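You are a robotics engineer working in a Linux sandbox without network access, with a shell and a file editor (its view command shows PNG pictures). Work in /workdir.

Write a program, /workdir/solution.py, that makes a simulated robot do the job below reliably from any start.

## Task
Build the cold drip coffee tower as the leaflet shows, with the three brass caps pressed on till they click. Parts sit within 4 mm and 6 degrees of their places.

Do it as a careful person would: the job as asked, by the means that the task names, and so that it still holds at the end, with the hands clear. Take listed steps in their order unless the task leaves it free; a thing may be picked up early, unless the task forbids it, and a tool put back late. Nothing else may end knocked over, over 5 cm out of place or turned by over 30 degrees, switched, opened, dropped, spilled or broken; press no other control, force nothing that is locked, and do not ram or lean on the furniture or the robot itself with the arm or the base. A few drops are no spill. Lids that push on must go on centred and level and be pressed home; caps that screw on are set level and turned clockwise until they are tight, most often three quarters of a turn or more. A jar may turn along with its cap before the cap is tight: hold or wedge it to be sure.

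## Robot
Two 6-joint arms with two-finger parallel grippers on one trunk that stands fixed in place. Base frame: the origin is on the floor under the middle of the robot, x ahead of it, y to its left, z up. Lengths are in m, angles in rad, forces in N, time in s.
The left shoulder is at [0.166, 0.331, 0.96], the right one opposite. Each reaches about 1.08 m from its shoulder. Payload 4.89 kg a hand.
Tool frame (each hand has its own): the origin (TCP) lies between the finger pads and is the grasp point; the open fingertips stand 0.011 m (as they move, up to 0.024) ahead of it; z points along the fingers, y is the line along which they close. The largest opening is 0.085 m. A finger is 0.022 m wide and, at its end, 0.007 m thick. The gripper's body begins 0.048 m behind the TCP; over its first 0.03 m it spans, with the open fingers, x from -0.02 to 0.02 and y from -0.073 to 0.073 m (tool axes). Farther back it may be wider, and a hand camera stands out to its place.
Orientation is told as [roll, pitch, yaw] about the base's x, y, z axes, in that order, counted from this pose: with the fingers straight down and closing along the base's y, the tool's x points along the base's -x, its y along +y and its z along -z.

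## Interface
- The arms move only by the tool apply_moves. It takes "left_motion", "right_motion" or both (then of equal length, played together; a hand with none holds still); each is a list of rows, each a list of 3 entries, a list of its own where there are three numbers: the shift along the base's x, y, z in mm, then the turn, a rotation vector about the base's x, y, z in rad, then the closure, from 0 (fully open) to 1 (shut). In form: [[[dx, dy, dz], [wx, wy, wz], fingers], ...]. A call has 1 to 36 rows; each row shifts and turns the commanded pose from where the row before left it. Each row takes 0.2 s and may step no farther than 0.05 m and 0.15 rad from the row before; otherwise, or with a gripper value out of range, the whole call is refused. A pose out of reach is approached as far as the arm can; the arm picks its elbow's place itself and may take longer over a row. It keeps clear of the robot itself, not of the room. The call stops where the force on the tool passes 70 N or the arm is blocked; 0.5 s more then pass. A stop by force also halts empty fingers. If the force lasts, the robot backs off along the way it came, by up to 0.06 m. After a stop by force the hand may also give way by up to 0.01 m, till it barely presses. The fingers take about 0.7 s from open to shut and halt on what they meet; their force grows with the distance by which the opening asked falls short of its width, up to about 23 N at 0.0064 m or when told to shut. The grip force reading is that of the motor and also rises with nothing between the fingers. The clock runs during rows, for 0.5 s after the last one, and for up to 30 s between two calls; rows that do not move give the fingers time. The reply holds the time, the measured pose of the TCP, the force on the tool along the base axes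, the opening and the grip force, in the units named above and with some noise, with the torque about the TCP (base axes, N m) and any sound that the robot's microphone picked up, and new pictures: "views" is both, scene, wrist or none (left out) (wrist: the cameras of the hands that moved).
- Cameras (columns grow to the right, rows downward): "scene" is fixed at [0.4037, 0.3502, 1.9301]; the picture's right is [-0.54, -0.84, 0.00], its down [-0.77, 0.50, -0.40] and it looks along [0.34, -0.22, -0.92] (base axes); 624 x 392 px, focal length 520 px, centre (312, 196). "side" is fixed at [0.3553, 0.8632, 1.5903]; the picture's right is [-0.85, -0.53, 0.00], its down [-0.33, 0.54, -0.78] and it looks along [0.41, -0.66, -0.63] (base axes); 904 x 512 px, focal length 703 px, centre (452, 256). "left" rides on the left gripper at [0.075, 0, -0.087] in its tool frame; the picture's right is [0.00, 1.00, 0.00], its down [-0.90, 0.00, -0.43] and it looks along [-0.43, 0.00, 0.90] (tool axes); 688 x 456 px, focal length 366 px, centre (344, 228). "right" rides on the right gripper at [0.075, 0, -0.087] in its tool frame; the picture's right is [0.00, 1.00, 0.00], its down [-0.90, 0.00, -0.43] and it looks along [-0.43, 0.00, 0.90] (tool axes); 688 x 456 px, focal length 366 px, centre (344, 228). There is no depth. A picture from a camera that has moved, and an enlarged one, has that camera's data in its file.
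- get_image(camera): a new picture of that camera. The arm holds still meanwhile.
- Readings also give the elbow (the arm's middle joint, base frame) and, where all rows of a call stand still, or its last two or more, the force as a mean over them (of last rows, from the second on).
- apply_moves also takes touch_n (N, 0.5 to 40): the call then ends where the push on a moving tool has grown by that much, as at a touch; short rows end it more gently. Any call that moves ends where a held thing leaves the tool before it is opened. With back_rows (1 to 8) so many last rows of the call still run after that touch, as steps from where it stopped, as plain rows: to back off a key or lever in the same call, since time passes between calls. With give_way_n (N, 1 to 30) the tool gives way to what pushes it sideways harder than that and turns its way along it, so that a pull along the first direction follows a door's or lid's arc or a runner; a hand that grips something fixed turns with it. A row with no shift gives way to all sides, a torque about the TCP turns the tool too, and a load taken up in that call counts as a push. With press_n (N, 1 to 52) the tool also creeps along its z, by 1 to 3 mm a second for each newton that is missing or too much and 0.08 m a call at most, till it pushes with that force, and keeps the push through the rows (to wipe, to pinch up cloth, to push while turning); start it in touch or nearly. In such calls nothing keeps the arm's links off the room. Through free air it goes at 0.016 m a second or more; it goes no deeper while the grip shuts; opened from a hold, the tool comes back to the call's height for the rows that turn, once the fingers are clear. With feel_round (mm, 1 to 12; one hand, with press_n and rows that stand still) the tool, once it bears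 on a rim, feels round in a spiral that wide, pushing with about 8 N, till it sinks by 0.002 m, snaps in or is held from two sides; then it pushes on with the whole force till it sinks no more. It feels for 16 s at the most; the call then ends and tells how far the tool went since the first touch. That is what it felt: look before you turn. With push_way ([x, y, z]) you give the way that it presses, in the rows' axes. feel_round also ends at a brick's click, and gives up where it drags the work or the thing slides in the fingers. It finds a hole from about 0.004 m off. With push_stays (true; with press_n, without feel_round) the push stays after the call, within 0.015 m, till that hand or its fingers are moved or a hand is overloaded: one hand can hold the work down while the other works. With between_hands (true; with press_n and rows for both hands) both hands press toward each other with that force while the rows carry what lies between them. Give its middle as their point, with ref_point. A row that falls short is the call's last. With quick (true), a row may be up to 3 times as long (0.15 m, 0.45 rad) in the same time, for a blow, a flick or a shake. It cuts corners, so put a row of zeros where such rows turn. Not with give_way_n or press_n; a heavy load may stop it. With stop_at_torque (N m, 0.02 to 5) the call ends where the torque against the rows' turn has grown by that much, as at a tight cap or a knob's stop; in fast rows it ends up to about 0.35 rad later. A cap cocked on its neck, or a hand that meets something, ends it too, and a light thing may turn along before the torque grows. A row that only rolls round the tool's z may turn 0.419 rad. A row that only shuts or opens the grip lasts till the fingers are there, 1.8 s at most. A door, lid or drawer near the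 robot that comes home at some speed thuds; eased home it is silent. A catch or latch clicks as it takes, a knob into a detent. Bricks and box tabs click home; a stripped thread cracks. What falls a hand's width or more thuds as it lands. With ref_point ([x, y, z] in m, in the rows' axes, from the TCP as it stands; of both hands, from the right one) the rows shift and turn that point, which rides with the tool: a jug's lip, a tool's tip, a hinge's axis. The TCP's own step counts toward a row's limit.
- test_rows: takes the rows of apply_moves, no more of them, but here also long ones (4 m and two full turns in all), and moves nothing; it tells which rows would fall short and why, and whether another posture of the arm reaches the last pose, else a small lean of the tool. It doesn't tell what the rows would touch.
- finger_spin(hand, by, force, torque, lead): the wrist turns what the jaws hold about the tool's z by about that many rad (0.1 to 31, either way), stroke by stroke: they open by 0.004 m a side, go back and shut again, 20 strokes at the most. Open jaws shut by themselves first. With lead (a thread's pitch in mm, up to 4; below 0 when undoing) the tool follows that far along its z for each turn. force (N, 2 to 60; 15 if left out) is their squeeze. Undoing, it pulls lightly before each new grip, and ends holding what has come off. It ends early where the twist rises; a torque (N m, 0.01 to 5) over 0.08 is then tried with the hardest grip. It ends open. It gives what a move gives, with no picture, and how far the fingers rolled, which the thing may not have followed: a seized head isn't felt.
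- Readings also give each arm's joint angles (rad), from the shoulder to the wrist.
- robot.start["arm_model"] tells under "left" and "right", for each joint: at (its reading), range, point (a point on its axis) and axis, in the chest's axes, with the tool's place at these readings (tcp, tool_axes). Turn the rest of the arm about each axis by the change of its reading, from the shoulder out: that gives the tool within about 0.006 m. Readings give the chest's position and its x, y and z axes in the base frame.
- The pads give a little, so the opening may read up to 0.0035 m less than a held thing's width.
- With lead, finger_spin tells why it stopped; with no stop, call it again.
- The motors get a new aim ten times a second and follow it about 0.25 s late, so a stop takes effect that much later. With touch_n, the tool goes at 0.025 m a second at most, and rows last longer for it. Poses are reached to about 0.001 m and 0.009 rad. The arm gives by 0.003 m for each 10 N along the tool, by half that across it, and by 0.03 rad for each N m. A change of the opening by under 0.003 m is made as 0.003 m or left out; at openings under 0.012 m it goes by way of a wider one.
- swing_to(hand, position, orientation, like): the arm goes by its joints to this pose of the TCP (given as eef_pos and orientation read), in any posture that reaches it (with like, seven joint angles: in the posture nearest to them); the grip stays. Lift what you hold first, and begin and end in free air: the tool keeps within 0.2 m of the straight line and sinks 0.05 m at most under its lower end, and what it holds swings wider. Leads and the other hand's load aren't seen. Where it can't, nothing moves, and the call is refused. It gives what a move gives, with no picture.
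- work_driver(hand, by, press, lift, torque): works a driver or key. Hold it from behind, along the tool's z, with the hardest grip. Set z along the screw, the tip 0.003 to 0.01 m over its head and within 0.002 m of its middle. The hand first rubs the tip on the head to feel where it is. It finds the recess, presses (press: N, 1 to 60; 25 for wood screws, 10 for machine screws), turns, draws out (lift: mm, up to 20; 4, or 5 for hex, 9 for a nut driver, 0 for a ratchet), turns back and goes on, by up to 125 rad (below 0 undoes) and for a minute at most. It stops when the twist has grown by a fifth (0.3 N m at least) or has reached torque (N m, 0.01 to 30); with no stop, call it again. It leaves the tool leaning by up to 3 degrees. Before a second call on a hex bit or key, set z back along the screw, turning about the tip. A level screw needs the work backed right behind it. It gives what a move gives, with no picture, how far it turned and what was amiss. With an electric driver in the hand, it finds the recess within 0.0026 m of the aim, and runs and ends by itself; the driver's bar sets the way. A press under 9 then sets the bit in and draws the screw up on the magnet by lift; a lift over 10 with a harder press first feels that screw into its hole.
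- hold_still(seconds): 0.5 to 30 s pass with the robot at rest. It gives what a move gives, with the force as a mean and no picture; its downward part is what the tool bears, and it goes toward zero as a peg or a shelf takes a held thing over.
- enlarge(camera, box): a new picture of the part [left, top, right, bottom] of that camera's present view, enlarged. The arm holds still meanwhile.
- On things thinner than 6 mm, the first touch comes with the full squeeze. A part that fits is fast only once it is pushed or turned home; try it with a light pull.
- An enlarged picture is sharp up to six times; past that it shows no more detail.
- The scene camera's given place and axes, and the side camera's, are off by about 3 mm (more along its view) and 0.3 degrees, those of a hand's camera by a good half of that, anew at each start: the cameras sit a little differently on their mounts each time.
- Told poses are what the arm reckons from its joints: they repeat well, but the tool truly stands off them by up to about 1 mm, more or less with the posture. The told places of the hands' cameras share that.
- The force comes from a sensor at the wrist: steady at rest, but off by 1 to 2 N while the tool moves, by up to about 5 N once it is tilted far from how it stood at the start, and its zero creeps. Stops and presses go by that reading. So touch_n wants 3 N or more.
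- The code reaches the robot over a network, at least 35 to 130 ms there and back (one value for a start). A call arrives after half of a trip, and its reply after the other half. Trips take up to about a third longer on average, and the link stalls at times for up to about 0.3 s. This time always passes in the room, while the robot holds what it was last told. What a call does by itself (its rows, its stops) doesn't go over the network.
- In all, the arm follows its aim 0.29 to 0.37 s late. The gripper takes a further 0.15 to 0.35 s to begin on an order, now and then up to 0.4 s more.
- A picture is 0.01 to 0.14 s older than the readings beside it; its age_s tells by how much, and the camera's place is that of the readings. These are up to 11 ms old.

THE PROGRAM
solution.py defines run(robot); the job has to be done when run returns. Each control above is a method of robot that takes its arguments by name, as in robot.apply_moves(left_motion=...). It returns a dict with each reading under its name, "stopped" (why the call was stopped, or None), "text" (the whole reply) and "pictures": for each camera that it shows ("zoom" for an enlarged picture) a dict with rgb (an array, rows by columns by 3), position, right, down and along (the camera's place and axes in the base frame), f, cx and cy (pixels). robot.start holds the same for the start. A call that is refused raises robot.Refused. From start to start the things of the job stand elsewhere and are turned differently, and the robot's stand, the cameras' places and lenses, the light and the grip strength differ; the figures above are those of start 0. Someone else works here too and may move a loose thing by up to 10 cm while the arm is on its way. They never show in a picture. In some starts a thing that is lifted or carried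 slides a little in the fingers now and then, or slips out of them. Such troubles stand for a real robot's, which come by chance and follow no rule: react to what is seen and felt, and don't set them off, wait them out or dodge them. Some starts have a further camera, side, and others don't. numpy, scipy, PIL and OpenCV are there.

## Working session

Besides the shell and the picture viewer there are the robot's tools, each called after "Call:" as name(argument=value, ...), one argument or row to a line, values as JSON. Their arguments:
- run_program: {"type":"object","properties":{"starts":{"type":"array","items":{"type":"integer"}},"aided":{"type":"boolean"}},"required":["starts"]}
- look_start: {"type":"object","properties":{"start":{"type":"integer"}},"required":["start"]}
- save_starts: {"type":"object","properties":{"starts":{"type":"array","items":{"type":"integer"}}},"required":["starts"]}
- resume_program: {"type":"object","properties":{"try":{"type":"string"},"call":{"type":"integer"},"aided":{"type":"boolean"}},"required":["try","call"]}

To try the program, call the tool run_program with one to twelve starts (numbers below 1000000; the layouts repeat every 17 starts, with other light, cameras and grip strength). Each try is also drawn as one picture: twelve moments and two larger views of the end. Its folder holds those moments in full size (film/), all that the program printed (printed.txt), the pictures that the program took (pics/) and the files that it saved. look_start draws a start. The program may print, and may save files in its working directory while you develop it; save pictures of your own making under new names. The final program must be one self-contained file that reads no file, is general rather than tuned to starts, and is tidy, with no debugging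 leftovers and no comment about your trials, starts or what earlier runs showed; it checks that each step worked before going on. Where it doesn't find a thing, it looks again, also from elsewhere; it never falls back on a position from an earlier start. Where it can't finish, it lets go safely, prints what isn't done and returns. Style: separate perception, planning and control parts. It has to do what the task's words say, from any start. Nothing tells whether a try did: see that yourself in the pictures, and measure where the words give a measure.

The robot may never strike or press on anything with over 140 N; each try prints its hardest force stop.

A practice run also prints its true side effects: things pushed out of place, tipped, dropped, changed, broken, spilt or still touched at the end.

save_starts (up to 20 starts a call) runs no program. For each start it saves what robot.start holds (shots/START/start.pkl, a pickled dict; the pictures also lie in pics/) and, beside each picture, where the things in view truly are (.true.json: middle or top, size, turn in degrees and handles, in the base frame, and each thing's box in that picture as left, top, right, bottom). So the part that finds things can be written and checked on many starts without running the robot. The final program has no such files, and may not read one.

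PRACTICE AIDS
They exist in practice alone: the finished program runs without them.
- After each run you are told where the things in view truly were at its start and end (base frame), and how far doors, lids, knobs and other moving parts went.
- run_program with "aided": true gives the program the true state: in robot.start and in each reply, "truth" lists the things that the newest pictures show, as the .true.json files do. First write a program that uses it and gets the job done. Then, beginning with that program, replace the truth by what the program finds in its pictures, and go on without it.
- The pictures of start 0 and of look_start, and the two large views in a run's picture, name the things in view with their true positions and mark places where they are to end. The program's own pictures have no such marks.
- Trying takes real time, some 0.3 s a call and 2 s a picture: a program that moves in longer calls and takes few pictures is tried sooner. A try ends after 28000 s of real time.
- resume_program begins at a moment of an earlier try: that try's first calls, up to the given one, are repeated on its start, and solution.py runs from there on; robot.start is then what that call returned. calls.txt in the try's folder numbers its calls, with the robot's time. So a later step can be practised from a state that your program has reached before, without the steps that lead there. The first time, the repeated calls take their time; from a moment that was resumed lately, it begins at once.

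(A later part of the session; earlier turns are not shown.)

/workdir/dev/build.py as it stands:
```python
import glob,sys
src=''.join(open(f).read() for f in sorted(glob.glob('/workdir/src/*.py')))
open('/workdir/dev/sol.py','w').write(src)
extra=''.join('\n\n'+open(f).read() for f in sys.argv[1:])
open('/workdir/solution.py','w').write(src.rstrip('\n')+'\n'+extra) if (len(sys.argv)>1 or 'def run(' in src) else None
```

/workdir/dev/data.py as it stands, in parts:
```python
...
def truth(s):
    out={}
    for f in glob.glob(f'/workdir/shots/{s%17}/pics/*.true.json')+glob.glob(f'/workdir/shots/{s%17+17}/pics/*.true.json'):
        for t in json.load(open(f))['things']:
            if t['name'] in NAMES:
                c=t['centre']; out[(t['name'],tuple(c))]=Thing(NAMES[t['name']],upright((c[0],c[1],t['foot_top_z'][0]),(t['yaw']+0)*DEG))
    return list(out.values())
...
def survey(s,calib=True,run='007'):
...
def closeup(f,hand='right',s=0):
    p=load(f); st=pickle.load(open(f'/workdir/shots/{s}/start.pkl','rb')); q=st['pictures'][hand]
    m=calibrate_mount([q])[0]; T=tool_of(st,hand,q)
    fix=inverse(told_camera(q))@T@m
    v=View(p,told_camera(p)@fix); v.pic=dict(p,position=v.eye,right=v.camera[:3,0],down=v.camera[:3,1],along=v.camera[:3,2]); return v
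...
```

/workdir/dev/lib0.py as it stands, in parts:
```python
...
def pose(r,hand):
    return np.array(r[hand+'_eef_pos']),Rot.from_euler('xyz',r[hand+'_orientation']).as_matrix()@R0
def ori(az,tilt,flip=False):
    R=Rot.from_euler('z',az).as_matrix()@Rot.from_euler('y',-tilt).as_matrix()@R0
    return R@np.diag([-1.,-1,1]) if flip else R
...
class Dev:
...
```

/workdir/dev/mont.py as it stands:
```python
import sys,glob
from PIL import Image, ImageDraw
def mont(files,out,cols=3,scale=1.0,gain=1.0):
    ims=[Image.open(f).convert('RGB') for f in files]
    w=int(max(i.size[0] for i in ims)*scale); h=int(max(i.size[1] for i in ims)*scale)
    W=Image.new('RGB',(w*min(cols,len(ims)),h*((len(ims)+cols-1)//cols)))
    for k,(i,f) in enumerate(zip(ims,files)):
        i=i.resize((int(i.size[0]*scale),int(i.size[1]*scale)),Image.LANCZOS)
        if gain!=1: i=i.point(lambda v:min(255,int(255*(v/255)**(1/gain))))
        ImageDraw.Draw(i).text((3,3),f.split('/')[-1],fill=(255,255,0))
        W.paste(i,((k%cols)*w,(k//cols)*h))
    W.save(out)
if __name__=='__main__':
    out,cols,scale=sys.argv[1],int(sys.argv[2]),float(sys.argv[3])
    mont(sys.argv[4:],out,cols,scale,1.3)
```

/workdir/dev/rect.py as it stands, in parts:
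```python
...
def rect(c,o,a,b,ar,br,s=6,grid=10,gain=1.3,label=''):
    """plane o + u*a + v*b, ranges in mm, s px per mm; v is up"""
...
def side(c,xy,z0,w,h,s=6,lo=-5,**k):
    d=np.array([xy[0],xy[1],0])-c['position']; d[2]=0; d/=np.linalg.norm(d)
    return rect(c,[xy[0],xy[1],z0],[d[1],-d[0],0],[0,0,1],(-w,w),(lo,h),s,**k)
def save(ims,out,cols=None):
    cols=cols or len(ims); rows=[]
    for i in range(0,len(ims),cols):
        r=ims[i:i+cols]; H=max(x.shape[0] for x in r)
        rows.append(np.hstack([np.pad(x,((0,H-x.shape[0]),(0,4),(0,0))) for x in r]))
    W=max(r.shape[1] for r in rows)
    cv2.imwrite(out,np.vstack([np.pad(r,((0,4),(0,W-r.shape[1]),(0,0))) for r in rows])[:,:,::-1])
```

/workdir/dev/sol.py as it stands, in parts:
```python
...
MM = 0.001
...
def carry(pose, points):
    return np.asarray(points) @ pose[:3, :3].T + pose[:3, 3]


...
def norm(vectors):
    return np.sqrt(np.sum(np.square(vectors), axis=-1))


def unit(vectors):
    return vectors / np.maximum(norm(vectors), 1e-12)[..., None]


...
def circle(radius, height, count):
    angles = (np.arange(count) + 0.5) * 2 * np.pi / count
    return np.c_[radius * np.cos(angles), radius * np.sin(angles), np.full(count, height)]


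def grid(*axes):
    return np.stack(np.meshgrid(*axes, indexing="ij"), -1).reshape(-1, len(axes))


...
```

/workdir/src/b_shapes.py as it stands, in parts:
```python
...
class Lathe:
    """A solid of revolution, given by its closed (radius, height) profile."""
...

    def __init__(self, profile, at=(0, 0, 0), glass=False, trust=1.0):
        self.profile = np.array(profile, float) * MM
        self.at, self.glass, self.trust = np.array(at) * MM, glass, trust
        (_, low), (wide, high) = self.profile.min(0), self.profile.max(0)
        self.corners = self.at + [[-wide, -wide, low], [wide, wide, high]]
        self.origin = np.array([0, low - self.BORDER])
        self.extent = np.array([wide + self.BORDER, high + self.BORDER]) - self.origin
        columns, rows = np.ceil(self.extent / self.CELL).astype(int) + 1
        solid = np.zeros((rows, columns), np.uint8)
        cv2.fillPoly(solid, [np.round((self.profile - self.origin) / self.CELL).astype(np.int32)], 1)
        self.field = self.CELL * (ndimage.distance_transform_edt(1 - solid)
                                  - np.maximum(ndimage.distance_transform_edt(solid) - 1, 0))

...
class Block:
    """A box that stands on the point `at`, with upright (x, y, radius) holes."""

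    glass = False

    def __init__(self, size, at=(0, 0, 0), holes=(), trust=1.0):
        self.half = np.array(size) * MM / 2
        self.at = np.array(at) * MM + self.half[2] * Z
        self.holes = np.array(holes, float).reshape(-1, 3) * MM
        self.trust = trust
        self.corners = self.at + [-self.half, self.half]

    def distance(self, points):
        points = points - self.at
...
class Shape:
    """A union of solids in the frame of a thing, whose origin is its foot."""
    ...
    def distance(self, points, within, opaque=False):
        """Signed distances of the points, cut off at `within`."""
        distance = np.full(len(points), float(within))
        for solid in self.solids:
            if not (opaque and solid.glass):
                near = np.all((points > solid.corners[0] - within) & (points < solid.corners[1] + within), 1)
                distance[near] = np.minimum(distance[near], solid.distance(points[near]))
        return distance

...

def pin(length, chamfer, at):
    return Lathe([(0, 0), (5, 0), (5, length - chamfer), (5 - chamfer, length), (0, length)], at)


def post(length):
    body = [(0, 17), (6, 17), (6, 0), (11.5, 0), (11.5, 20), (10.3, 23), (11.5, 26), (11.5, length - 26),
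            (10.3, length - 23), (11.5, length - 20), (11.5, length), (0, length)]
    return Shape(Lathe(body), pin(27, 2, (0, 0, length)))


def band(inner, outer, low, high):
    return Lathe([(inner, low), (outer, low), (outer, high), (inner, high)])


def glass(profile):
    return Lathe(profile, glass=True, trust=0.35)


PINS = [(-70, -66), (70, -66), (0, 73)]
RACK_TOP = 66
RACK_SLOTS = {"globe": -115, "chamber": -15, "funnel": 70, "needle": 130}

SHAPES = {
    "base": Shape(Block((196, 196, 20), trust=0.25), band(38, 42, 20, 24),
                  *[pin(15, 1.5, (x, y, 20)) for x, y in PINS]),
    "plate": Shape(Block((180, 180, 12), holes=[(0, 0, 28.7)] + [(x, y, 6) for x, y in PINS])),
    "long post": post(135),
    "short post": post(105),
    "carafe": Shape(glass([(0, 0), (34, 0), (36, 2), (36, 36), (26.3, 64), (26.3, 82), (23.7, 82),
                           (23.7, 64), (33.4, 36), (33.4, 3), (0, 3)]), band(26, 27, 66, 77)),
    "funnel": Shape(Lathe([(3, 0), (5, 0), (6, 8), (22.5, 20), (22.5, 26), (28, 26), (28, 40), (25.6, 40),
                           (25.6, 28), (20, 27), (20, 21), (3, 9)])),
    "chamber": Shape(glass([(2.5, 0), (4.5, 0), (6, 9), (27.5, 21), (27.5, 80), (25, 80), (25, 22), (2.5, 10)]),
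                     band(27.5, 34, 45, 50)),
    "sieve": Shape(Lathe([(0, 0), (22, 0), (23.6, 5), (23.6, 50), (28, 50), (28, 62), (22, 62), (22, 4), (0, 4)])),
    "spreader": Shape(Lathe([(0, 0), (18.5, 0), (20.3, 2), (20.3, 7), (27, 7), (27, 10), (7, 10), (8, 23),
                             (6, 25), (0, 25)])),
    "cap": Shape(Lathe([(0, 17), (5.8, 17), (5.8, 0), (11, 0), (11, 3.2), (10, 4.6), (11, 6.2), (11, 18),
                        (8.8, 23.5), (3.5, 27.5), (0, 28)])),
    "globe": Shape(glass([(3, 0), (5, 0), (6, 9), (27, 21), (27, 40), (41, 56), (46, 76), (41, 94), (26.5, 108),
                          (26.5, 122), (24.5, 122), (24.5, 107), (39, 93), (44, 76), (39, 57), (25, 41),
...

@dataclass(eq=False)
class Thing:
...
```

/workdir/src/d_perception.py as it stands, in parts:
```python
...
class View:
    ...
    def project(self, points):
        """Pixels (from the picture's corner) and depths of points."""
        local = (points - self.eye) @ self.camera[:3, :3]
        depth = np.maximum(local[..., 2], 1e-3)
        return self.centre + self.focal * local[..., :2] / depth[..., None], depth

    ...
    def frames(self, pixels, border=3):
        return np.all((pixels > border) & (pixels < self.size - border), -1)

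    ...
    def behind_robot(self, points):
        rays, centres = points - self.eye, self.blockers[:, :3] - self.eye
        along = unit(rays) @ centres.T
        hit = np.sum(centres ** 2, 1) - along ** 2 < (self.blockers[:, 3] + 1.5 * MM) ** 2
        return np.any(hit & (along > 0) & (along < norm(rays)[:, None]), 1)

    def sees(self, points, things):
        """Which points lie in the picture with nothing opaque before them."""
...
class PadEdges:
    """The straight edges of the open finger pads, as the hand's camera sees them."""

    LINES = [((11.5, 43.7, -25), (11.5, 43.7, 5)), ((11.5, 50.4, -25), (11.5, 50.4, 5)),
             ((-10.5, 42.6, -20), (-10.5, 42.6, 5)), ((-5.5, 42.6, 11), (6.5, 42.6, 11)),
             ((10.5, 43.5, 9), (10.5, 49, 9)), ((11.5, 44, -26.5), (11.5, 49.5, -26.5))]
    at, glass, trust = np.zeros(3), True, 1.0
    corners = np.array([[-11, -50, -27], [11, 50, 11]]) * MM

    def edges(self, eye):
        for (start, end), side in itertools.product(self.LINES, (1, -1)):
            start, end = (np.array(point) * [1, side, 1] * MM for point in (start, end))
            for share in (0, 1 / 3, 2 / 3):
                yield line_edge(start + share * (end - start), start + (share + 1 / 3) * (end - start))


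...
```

View /tmp/m.png

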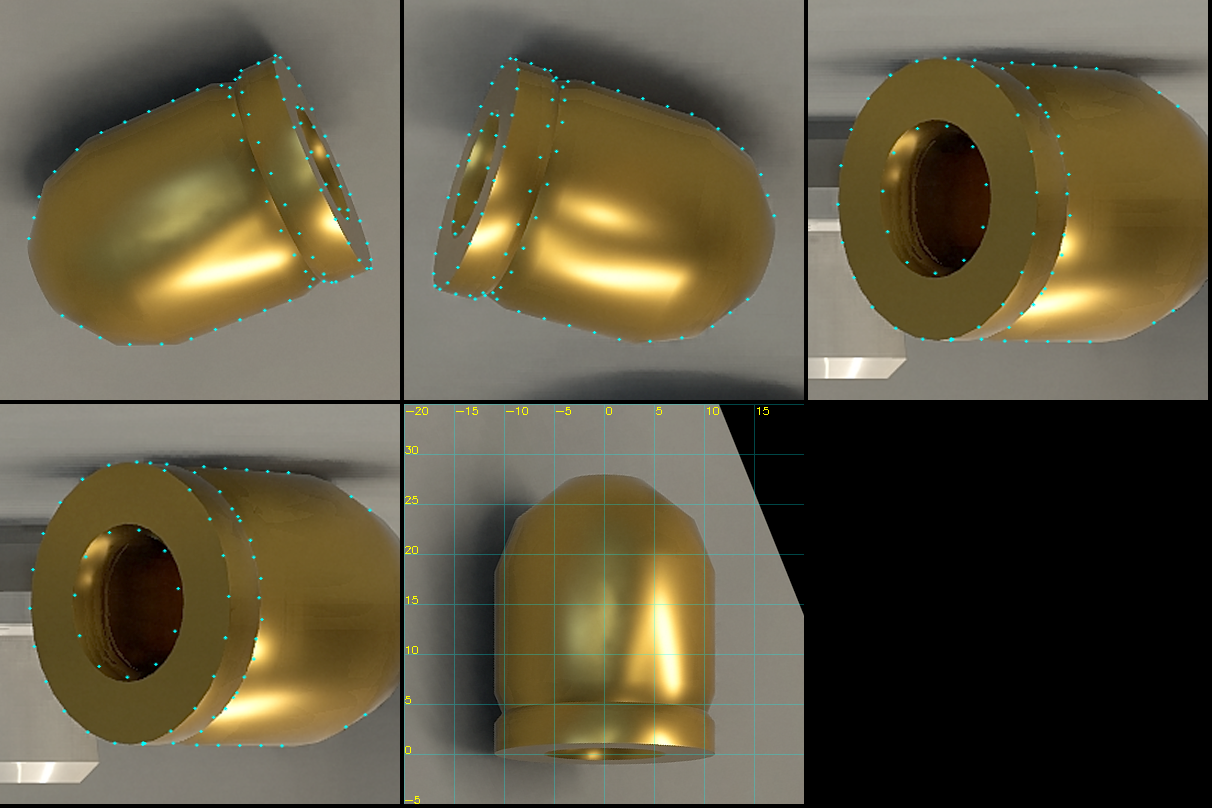

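```bash
cd /workdir && sed -i 's/(0, 17), (5.8, 17), (5.8, 0), (11, 0), (11, 3.2), (10, 4.6), (11, 6.2)/(0, 17), (6.2, 17), (6.2, 0), (11, 0), (11, 3), (10.2, 4.2), (11, 6)/' src/b_shapes.py && python dev/build.py && cat > /tmp/t5.py <<'EOF'
import sys; sys.path.insert(0,'/workdir/dev')
from data import *; from viz import *
P4='/workdir/runs/004_start0/pics/%03d_zoom.png';P5='/workdir/runs/005_start0/pics/%03d_zoom.png'
ims=[]
v=closeup(P5%6); ims.append(side(v.pic,(0.95,-0.165),0.772,52,130,s=5))
v=closeup(P4%22); ims.append(side(v.pic,(0.95,-0.165),0.772,52,130,s=5))
v=closeup(P5%12); ims.append(side(v.pic,(0.95,-0.41),0.74,35,130,s=5))
v=closeup(P5%13); ims.append(side(v.pic,(0.95,-0.35),0.788,35,50,s=7))
v=closeup(P5%12); ims.append(rect(v.pic,(0.912,-0.41,0.74),(0,-1,0),(0,0,1),(-40,40),(-5,80),s=6))
v=closeup(P5%3); ims.append(rect(v.pic,(0.912,-0.165,0.74),(0,-1,0),(0,0,1),(-65,40),(-5,80),s=6))
save(ims,'/tmp/m.png',3)
EOF
python /tmp/t5.py
```

```text
(no output)
```

View /tmp/m.png

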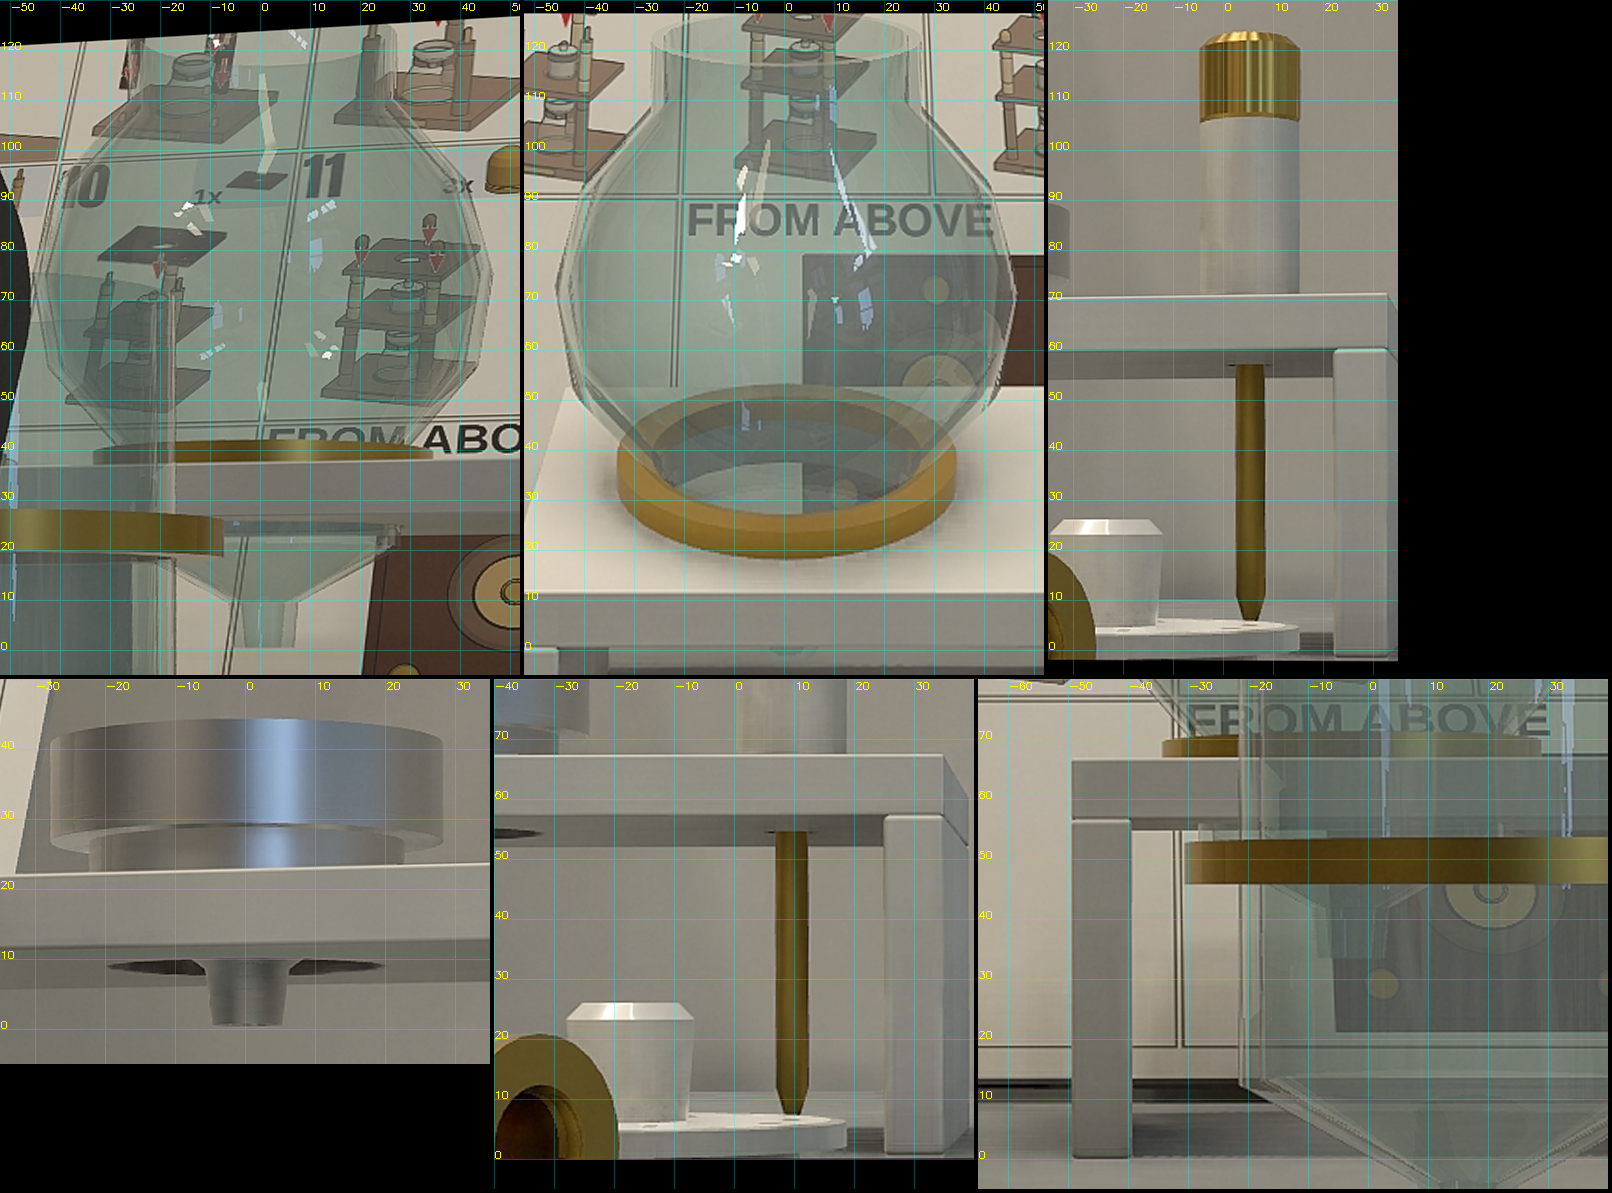

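```bash
cd /workdir && cat > /tmp/t6.py <<'EOF'
import sys; sys.path.insert(0,'/workdir/dev')
from data import *; from viz import *
V,m=survey(0)
def pic(v): return dict(rgb=v.rgb,position=v.eye,right=v.camera[:3,0],down=v.camera[:3,1],along=v.camera[:3,2],f=v.focal,cx=v.centre[0],cy=v.centre[1])
ims=[]
ims.append(rect(pic(V['right'][4]),(0.95,-0.28,0.806),(0,-1,0),(1,0,0),(-180,180),(-60,60),s=2.2,grid=20))
ims.append(rect(pic(V['left'][2]),(0.835,0.46,0.75),(0,-1,0),(1,0,0),(-80,80),(-120,120),s=2.2,grid=20))
ims.append(rect(pic(V['left'][3]),(0.75,0.27,0.765),(0,-1,0),(1,0,0),(-110,110),(-130,130),s=2.2,grid=20))
ims.append(rect(pic(V['left'][4]),(0.96,0.27,0.765),(0,-1,0),(1,0,0),(-110,110),(-130,130),s=2.2,grid=20))
ims.append(V['right'][4].rgb); 
save(ims,'/tmp/m.png',3)
EOF
python /tmp/t6.py; python dev/mont.py /tmp/m2.png 5 0.4 $(for s in 0 1 2 3 4 5 6 7 8 9 10 11 12 13 14 15 16; do echo shots/$s/pics/000_side.png; done)
```

```text
(no output)
```

View /tmp/m.png

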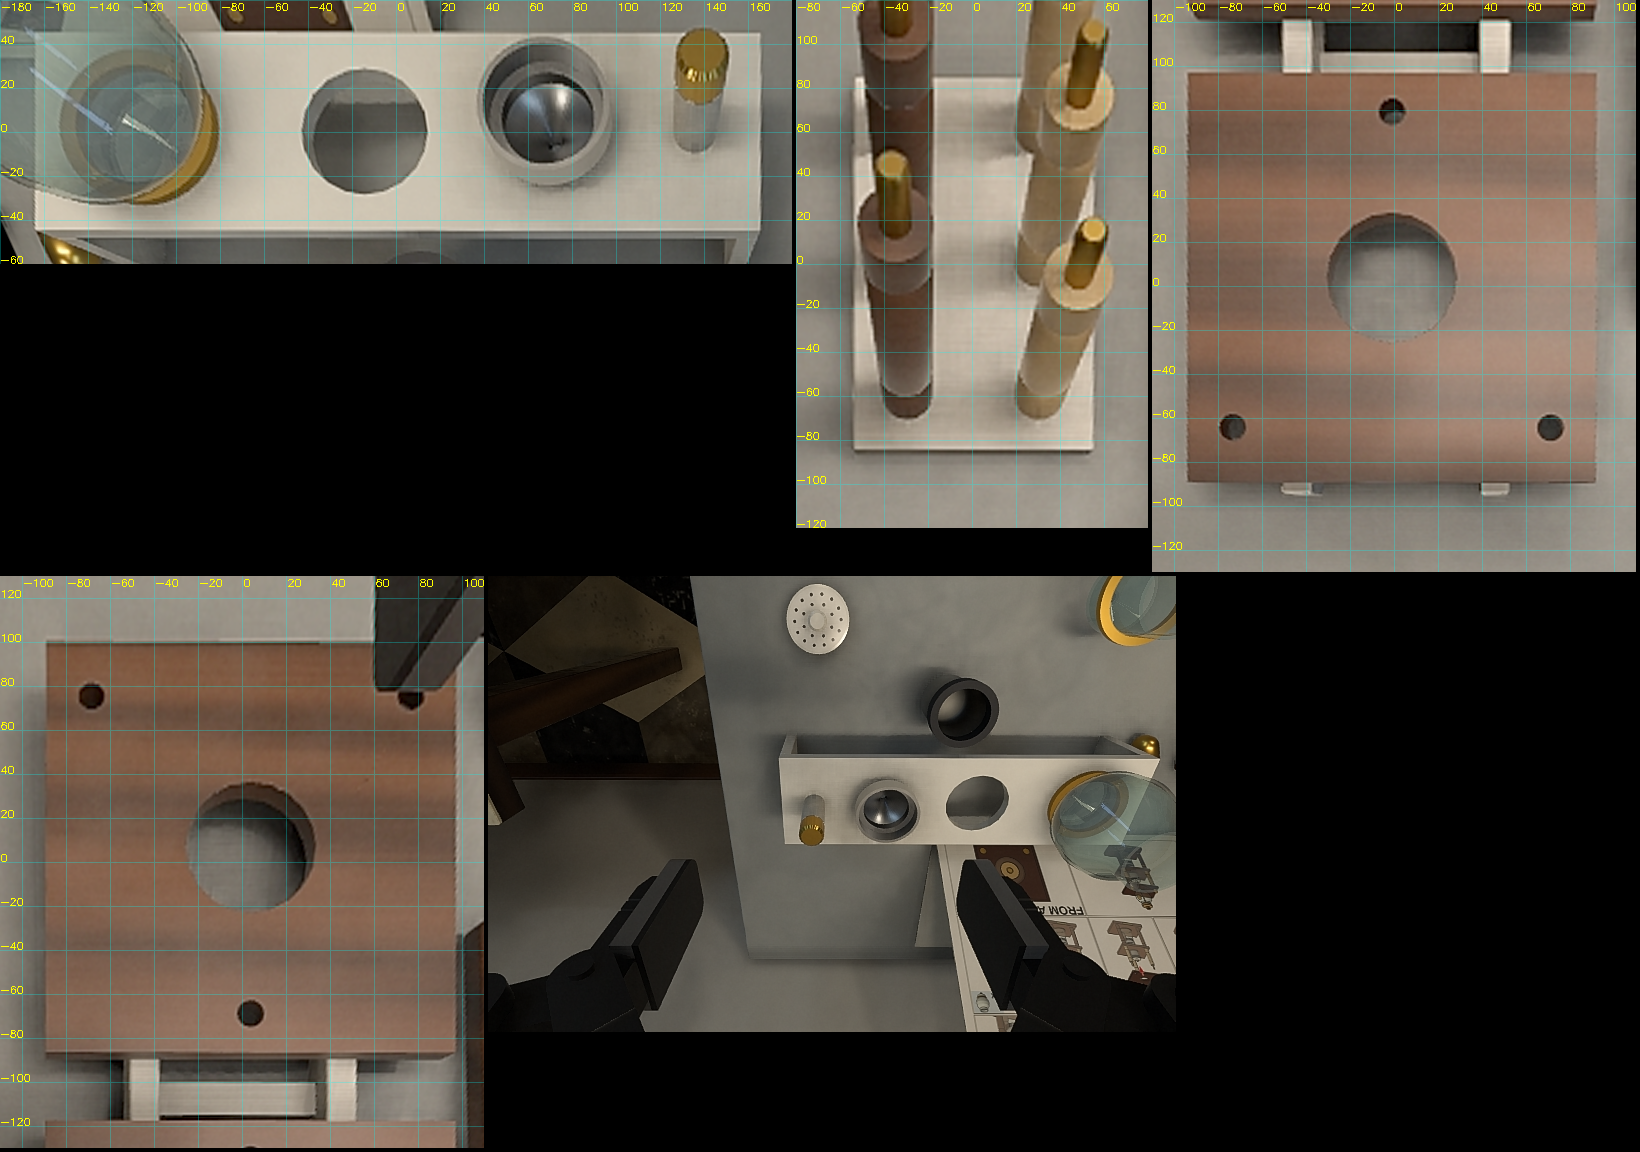

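View /tmp/m2.png

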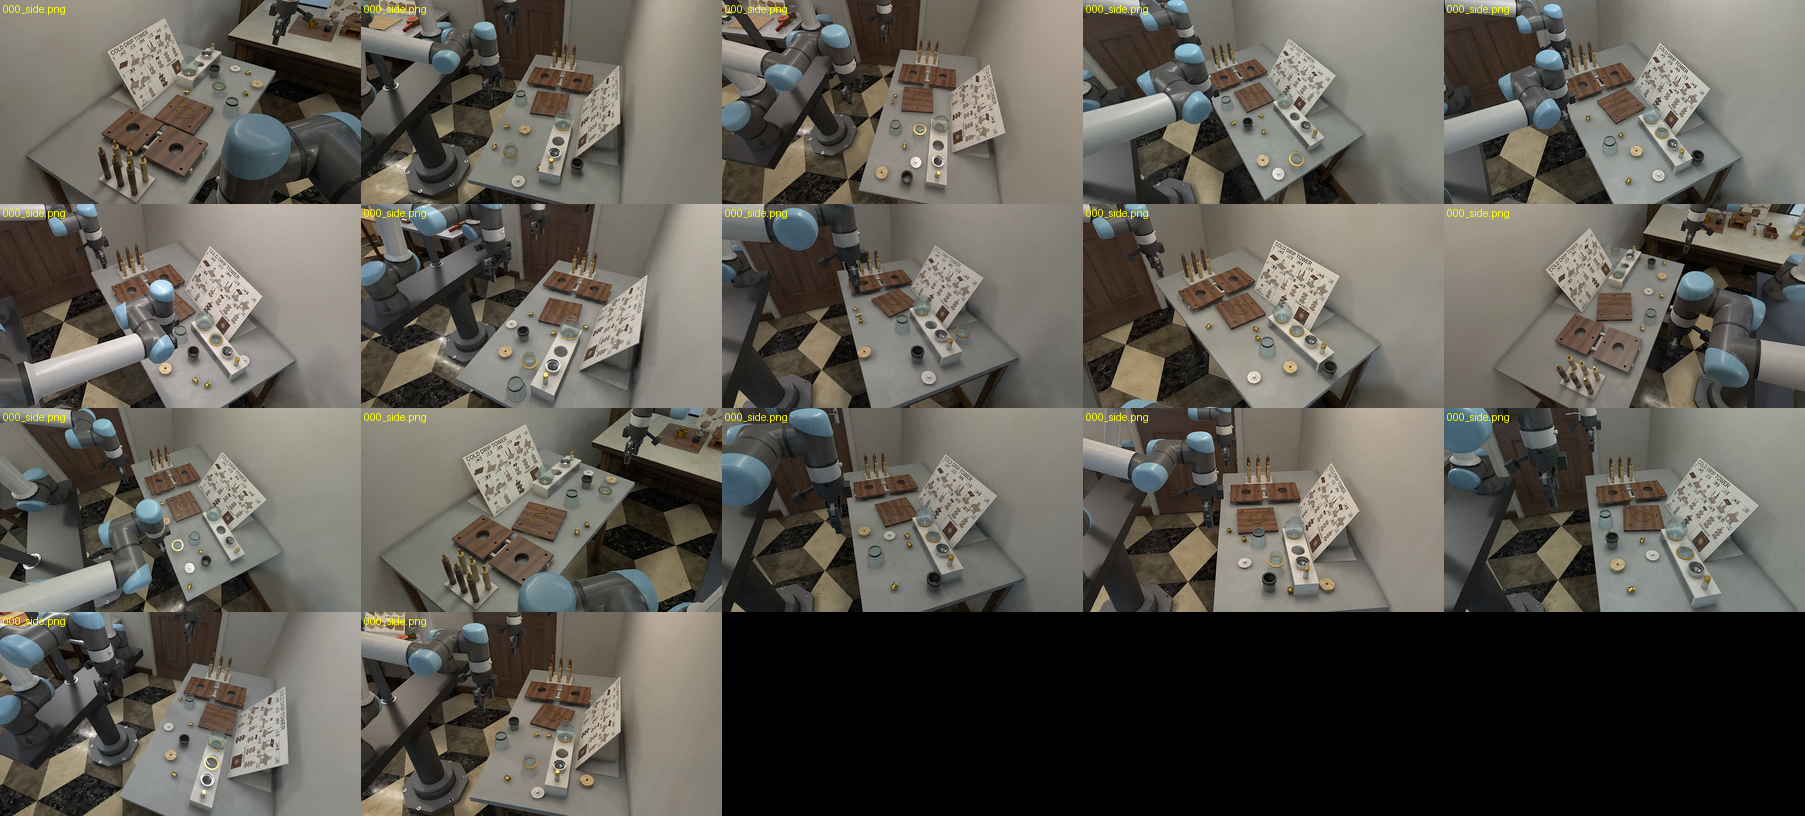

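```bash
cd /workdir && cat > /tmp/t7.py <<'EOF'
import sys; sys.path.insert(0,'/workdir/dev')
from data import *; from viz import *
np.set_printoptions(precision=3,suppress=True,linewidth=170)
V,m=survey(0)
def tri(obs):
    A=np.zeros((3,3));b=np.zeros(3)
    for v,px in obs:
        d=unit(v.camera[:3,:3]@np.r_[(np.array(px)-v.centre)/v.focal,1]); P=np.eye(3)-np.outer(d,d); A+=P;b+=P@v.eye
    return np.linalg.solve(A,b)
side_=V['side'][0]; r10=V['right'][5]; l10=V['left'][5]; l7=V['left'][3]; r7=V['right'][3]
tl=tri([(side_,(269,131)),(r10,(1288-688,1345-912)),(l10,(205,1361-912))])
tr=tri([(side_,(414,46)),(r10,(1042-688,1348-912))])
bl=tri([(side_,(352,277)),(l7,(290,808-456))])
print(tl,tr,bl,norm(tl-tr),norm(tl-bl),np.degrees(np.arcsin(unit(tl-bl)[2])),unit(tl-tr))
ims=[]
for s in (1,2,5,7):
    ims.append(cv2.imread(f'/workdir/runs/007_start{s}/pics/001_scene.png')[:,:,::-1])
save(ims,'/tmp/m.png',2)
EOF
python /tmp/t7.py
```

```text
[1.164 0.142 1.005] [ 1.162 -0.283  1.008] [1.015 0.142 0.758] 0.42521765498865 0.2885422824755217 58.96071131290321 [ 0.005  1.    -0.006]
```

View /tmp/m.png

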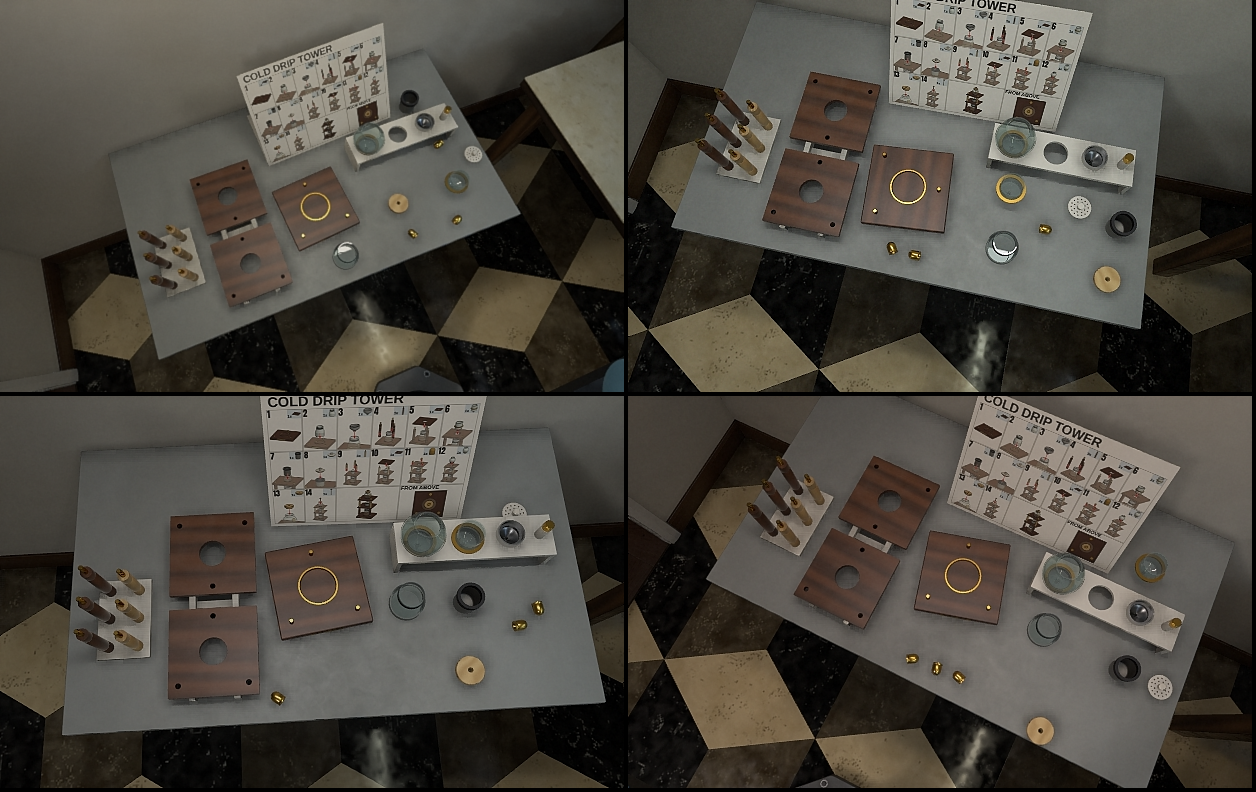

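```bash
cd /workdir && python - <<'EOF'
s=open('src/b_shapes.py').read()
s=s.replace('''    def __init__(self, profile, at=(0, 0, 0), glass=False, trust=1.0):
        self.profile = np.array(profile, float) * MM
        self.at, self.glass, self.trust = np.array(at) * MM, glass, trust
''','''    def __init__(self, colour, profile, at=(0, 0, 0), trust=1.0):
        self.profile = np.array(profile, float) * MM
        self.colour, self.at, self.trust = colour, np.array(at) * MM, trust
''')
s=s.replace('''    glass = False

    def __init__(self, size, at=(0, 0, 0), holes=(), trust=1.0):''','''    def __init__(self, colour, size, at=(0, 0, 0), holes=(), trust=1.0):''')
s=s.replace("        self.trust = trust\n        self.corners = self.at + [-self.half","        self.colour, self.trust = colour, trust\n        self.corners = self.at + [-self.half")
s=s.replace("if not (opaque and solid.glass):","if not (opaque and solid.colour == \"glass\"):")
a=s.index("def pin(length"); b=s.index("@dataclass(eq=False)")
s=s[:a]+'''def pin(length, chamfer, at):
    return Lathe("brass", [(0, 0), (5, 0), (5, length - chamfer), (5 - chamfer, length), (0, length)], at)


def post(colour, length):
    body = [(0, 17), (6, 17), (6, 0), (11.5, 0), (11.5, 20), (10.3, 23), (11.5, 26), (11.5, length - 26),
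            (10.3, length - 23), (11.5, length - 20), (11.5, length), (0, length)]
    return Shape(Lathe(colour, body), pin(27, 2, (0, 0, length)))


def band(colour, inner, outer, low, high, at=(0, 0, 0)):
    return Lathe(colour, [(inner, low), (outer, low), (outer, high), (inner, high)], at)


def glass(profile):
    return Lathe("glass", profile, trust=0.35)


PINS = [(-70, -66), (70, -66), (0, 73)]
RACK_SLOTS = {"globe": (0, 115, 32), "chamber": (0, 15, 21), "funnel": (0, -70, 48), "needle": (0, -135, 6)}
POST_SLOTS = [(x, y, 10) for x in (-60, 0, 60) for y in (-30, 30)]
STAND_HEIGHT = 25

SHAPES = {
    "base": Shape(Block("walnut", (196, 196, 20), trust=0.25), band("brass", 38, 42, 20, 24),
                  *[pin(15, 1.5, (x, y, 20)) for x, y in PINS]),
    "plate": Shape(Block("walnut", (180, 180, 12), holes=[(0, 0, 28.7)] + [(x, y, 6) for x, y in PINS])),
    "long post": post("walnut", 135),
    "short post": post("beech", 105),
    "carafe": Shape(glass([(0, 0), (34, 0), (36, 2), (36, 36), (26.3, 64), (26.3, 82), (23.7, 82),
                           (23.7, 64), (33.4, 36), (33.4, 3), (0, 3)]), band("black", 26, 27, 66, 77)),
    "funnel": Shape(Lathe("steel", [(3, 0), (5, 0), (6, 8), (22.5, 20), (22.5, 26), (28, 26), (28, 40), (24, 40),
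                                    (24, 28), (20, 27), (20, 21), (3, 9)])),
    "chamber": Shape(glass([(2.5, 0), (4.5, 0), (6, 9), (27.5, 21), (27.5, 80), (25, 80), (25, 22), (2.5, 10)]),
                     band("brass", 27.5, 34, 45, 50)),
    "sieve": Shape(Lathe("black", [(0, 0), (22, 0), (23.6, 5), (23.6, 50), (28, 50), (28, 62), (22, 62), (22, 4),
                                   (0, 4)])),
    "spreader": Shape(Lathe("white", [(0, 0), (18.5, 0), (20.3, 2), (20.3, 7), (27, 7), (27, 10), (7, 10), (8, 23),
                                      (6, 25), (0, 25)])),
    "cap": Shape(Lathe("brass", [(0, 17), (6.2, 17), (6.2, 0), (11, 0), (11, 3), (10.2, 4.2), (11, 6), (11, 18),
                                 (8.8, 23.5), (3.5, 27.5), (0, 28)])),
    "globe": Shape(glass([(3, 0), (5, 0), (6, 9), (27, 21), (27, 40), (42.5, 57), (46, 75), (41, 93), (26.8, 109),
                          (26.8, 122), (24.5, 122), (24.5, 108), (39, 92), (44, 75), (40.5, 58), (25, 41),
                          (25, 22), (3, 10)]), band("brass", 27, 34, 34, 39)),
    "stopper": Shape(Lathe("beech", [(4, 0), (21.5, 0), (23.6, 2.5), (23.6, 7), (29, 7), (29, 18), (28, 19),
                                     (5.8, 19), (4, 16)])),
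    "needle": Shape(Lathe("brass", [(0, 0), (1.5, 0), (3, 5), (3, 100), (10, 100), (10, 114), (8, 116), (0, 116)])),
    "glass rack": Shape(Block("white", (90, 330, 10), (0, 0, 56), holes=[(0, 115, 28.5), (0, 15, 28.5), (0, -70, 20)]),
                        Block("white", (90, 10, 56), (0, -160, 0), trust=0.3),
                        Block("white", (90, 10, 56), (0, 160, 0), trust=0.3),
                        band("white", 4, 10, 66, 106, (0, -135, 0))),
    "post rack": Shape(Block("white", (170, 110, 10)), *[Lathe("brass", [(0, 0), (5, 0), (5, 15), (0, 15)], slot, 0)
                                                         for slot in POST_SLOTS]),
    "stand": Shape(*[Block("white", (210, 12, STAND_HEIGHT), (0, y, 0)) for y in (-45, 45)]),
    "leaflet": Shape(Block("white", (310, 425, 4), (155, 0, -4))),
    "table": Shape(Block("grey", (800, 1800, 60), (0, 0, -60))),
}


'''+s[b:]
open('src/b_shapes.py','w').write(s)
s=open('src/d_perception.py').read()
s=s.replace('at, glass, trust = np.zeros(3), True, 1.0','at, colour, trust = np.zeros(3), "glass", 1.0')
open('src/d_perception.py','w').write(s)
EOF
python dev/build.py; cat > /tmp/t8.py <<'EOF'
import sys; sys.path.insert(0,'/workdir/dev')
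from data import *; from viz import *
np.set_printoptions(precision=2,suppress=True,linewidth=170)
def feats(v):
    im=np.log(cv2.GaussianBlur(v.rgb.astype(np.float32),(0,0),0.8)+8)
    f=np.dstack([im.mean(2),im[...,0]-im[...,1],im[...,1]-im[...,2]])
    P=grid(np.arange(0.62,1.1,0.015),np.arange(-0.45,0.55,0.015),[0.74]); px=v.project(P)[0]; ok=v.frames(px)&~v.behind_robot(P)
    s=f[px[ok,1].astype(int),px[ok,0].astype(int)]
    ref=np.median(s[s[:,1]+s[:,2]<np.percentile(s[:,1]+s[:,2],50)],0)
    for _ in range(3): ref=np.median(s[norm((s-ref)/[0.4,0.06,0.06])<1],0)
    return f-ref,ref
pts={'plate':circle(.05,.012,20),'base':circle(.055,.02,20),'base ring':circle(.04,.024,20),'long post':np.c_[np.zeros((8,2)),np.linspace(.01,.125,8)],'short post':np.c_[np.zeros((8,2)),np.linspace(.01,.095,8)],
 'carafe':circle(.0265,.0715,20),'carafe body':circle(.02,.02,10),'chamber':circle(.031,.05,20),'globe':circle(.031,.039,20),'sieve':circle(.025,.06,20),'spreader':circle(.02,.01,20),'stopper':circle(.018,.019,20),'funnel':circle(.015,.03,20),'base table':circle(.16,0,20),'globe body':circle(.02,.08,10)}
S={k:[] for k in list(pts)+['rack','cap']}; refs=[]
for s in range(9):
    V,m=survey(s); T=truth(s)
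    for v in V['left'][2:]+V['right'][2:]+V['scene'][1:]:
        f,ref=feats(v); refs.append(ref)
        for t in T:
            for k,p in pts.items():
                if k.split(' ')[0]==t.kind or k==t.kind:
                    if v in V['scene']: continue
                    P=carry(t.pose,p); ok=v.sees(P,[o for o in T if o is not t]); px=v.project(P[ok])[0].astype(int); S[k]+=list(f[px[:,1],px[:,0]])
            if t.kind=='funnel' and v not in V['scene']:
                P=t.position*[1,1,0]+grid([-.038],np.linspace(-.08,.1,10),[0.806]); ok=v.sees(P,T); px=v.project(P[ok])[0].astype(int); S['rack']+=list(f[px[:,1],px[:,0]])
        if s==0 and v not in V['scene']:
            P=np.vstack([np.array(c)+grid(*[[-.005,0,.005]]*2,[0]) for c in([.667,-.227,.751],[.725,-.405,.751])]); ok=v.sees(P,T); px=v.project(P[ok])[0].astype(int); S['cap']+=list(f[px[:,1],px[:,0]])
print('ref',np.percentile(refs,[0,50,100],axis=0).T)
for k,v in S.items(): print(f'{k:12s}',len(v),*np.percentile(v,[5,25,50,75,95],axis=0).T)
EOF
python /tmp/t8.py
```

```text
ref [[ 4.57  4.77  5.15]
 [-0.05 -0.01  0.06]
 [ 0.01  0.04  0.1 ]]
plate        1337 [-0.73 -0.6  -0.49 -0.35 -0.09] [0.14 0.22 0.28 0.33 0.37] [0.03 0.09 0.16 0.21 0.27]
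base         958 [-0.72 -0.63 -0.54 -0.47 -0.37] [0.21 0.26 0.29 0.32 0.36] [0.09 0.14 0.17 0.21 0.28]
base ring    966 [-0.87 -0.59 -0.46 -0.33 -0.1 ] [0.2  0.24 0.25 0.27 0.32] [0.32 0.47 0.54 0.6  0.73]
long post    737 [-1.33 -1.19 -1.08 -0.95 -0.64] [0.13 0.23 0.29 0.35 0.39] [0.07 0.13 0.2  0.25 0.32]
short post   749 [-0.66 -0.51 -0.42 -0.31 -0.03] [0.14 0.17 0.18 0.2  0.24] [0.21 0.28 0.32 0.35 0.42]
carafe       603 [-1.63 -1.33 -0.85 -0.58 -0.2 ] [-0.08 -0.05 -0.03 -0.01  0.03] [-0.1  -0.04 -0.02 -0.01  0.01]
carafe body  362 [-0.86 -0.22 -0.17 -0.12  0.1 ] [-0.13 -0.11 -0.09 -0.07 -0.03] [-0.04 -0.02 -0.    0.    0.02]
chamber      695 [-0.66 -0.48 -0.33 -0.18  0.37] [-0.04  0.07  0.17  0.24  0.27] [0.05 0.21 0.45 0.76 0.82]
globe        656 [-0.53 -0.39 -0.28 -0.18 -0.05] [-0.07 -0.02  0.02  0.18  0.26] [0.03 0.08 0.13 0.37 0.75]
sieve        549 [-1.45 -1.08 -0.91 -0.8  -0.65] [-0.02 -0.    0.01  0.02  0.04] [-0.08 -0.05 -0.04 -0.03  0.01]
spreader     905 [-0.06  0.21  0.33  0.41  0.5 ] [0.02 0.03 0.03 0.03 0.04] [0.   0.01 0.02 0.02 0.04]
stopper      720 [-0.02  0.08  0.14  0.19  0.25] [0.14 0.16 0.17 0.19 0.21] [0.24 0.28 0.33 0.35 0.38]
funnel       575 [-1.2  -0.86 -0.56 -0.35 -0.13] [-0.07 -0.02 -0.    0.01  0.03] [-0.11 -0.06 -0.03 -0.01  0.03]
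base table   749 [-0.71 -0.15  0.02  0.08  0.19] [-0.06 -0.01  0.    0.01  0.22] [-0.02 -0.    0.    0.01  0.19]
globe body   268 [-0.31 -0.15  0.01  0.09  0.18] [-0.13 -0.11 -0.1  -0.08 -0.03] [-0.04 -0.01  0.01  0.03  0.07]
rack         313 [0.22 0.31 0.37 0.41 0.48] [0.02 0.02 0.03 0.03 0.04] [0.01 0.02 0.02 0.03 0.03]
cap          54 [-0.85 -0.63 -0.43 -0.17  0.35] [0.06 0.14 0.23 0.27 0.3 ] [0.48 0.66 0.84 1.   1.12]
```

```bash
cd /workdir
cat > dev/e5.py <<'EOF'
import time,pickle
def run(robot):
    D=Dev(robot); log=[]; t0=time.time()
    def keep(r):
        for k,p in r['pictures'].items():
            log.append(dict(cam=k,pic=p,read={a:b for a,b in r.items() if a not in('pictures','text','arm_model')}))
    def both(pl,Rl,pr,Rr,views='wrist'):
        plan={}
        for h,p,R in(('left',pl,Rl),('right',pr,Rr)):
            p0,Ra=pose(D.r,h); plan[h]=(np.array(p)-p0,Rot.from_matrix(R@Ra.T).as_rotvec())
        n=int(max(max(np.linalg.norm(d)/0.045,np.linalg.norm(w)/0.13) for d,w in plan.values()))+1
        D.r=robot.apply_moves(views=views,**{h+'_motion':[[list(d/n*1000),list(w/n),0]]*n+[[[0,0,0],[0,0,0],0]] for h,(d,w) in plan.items()})
        keep(D.r)
    keep(D.r)
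    both([0.45,0.60,1.1],ori(0,0),[0.45,-0.60,1.1],ori(0,0),'both')
    both([0.70,0.46,1.08],ori(0,0),[0.70,-0.42,1.08],ori(0,0))
    both([0.72,0.20,1.08],ori(0,0),[0.72,-0.16,1.08],ori(0,0))
    both([0.85,0.22,1.08],ori(0,0.15),[0.87,-0.40,1.06],ori(0,0.15))
    both([0.60,0.36,1.02],ori(0,0.5),[0.58,-0.28,0.86],ori(0,0.8))
    pickle.dump(log,open('log.pkl','wb'))
    r=robot.test_rows(right_motion=[[[600,0,0],[0,0,0],0]]); print({k:v for k,v in r.items() if k!='pictures'})
    print([k for k in D.r])
EOF
cat dev/lib0.py dev/e5.py > solution.py
```

```text
(no output)
```

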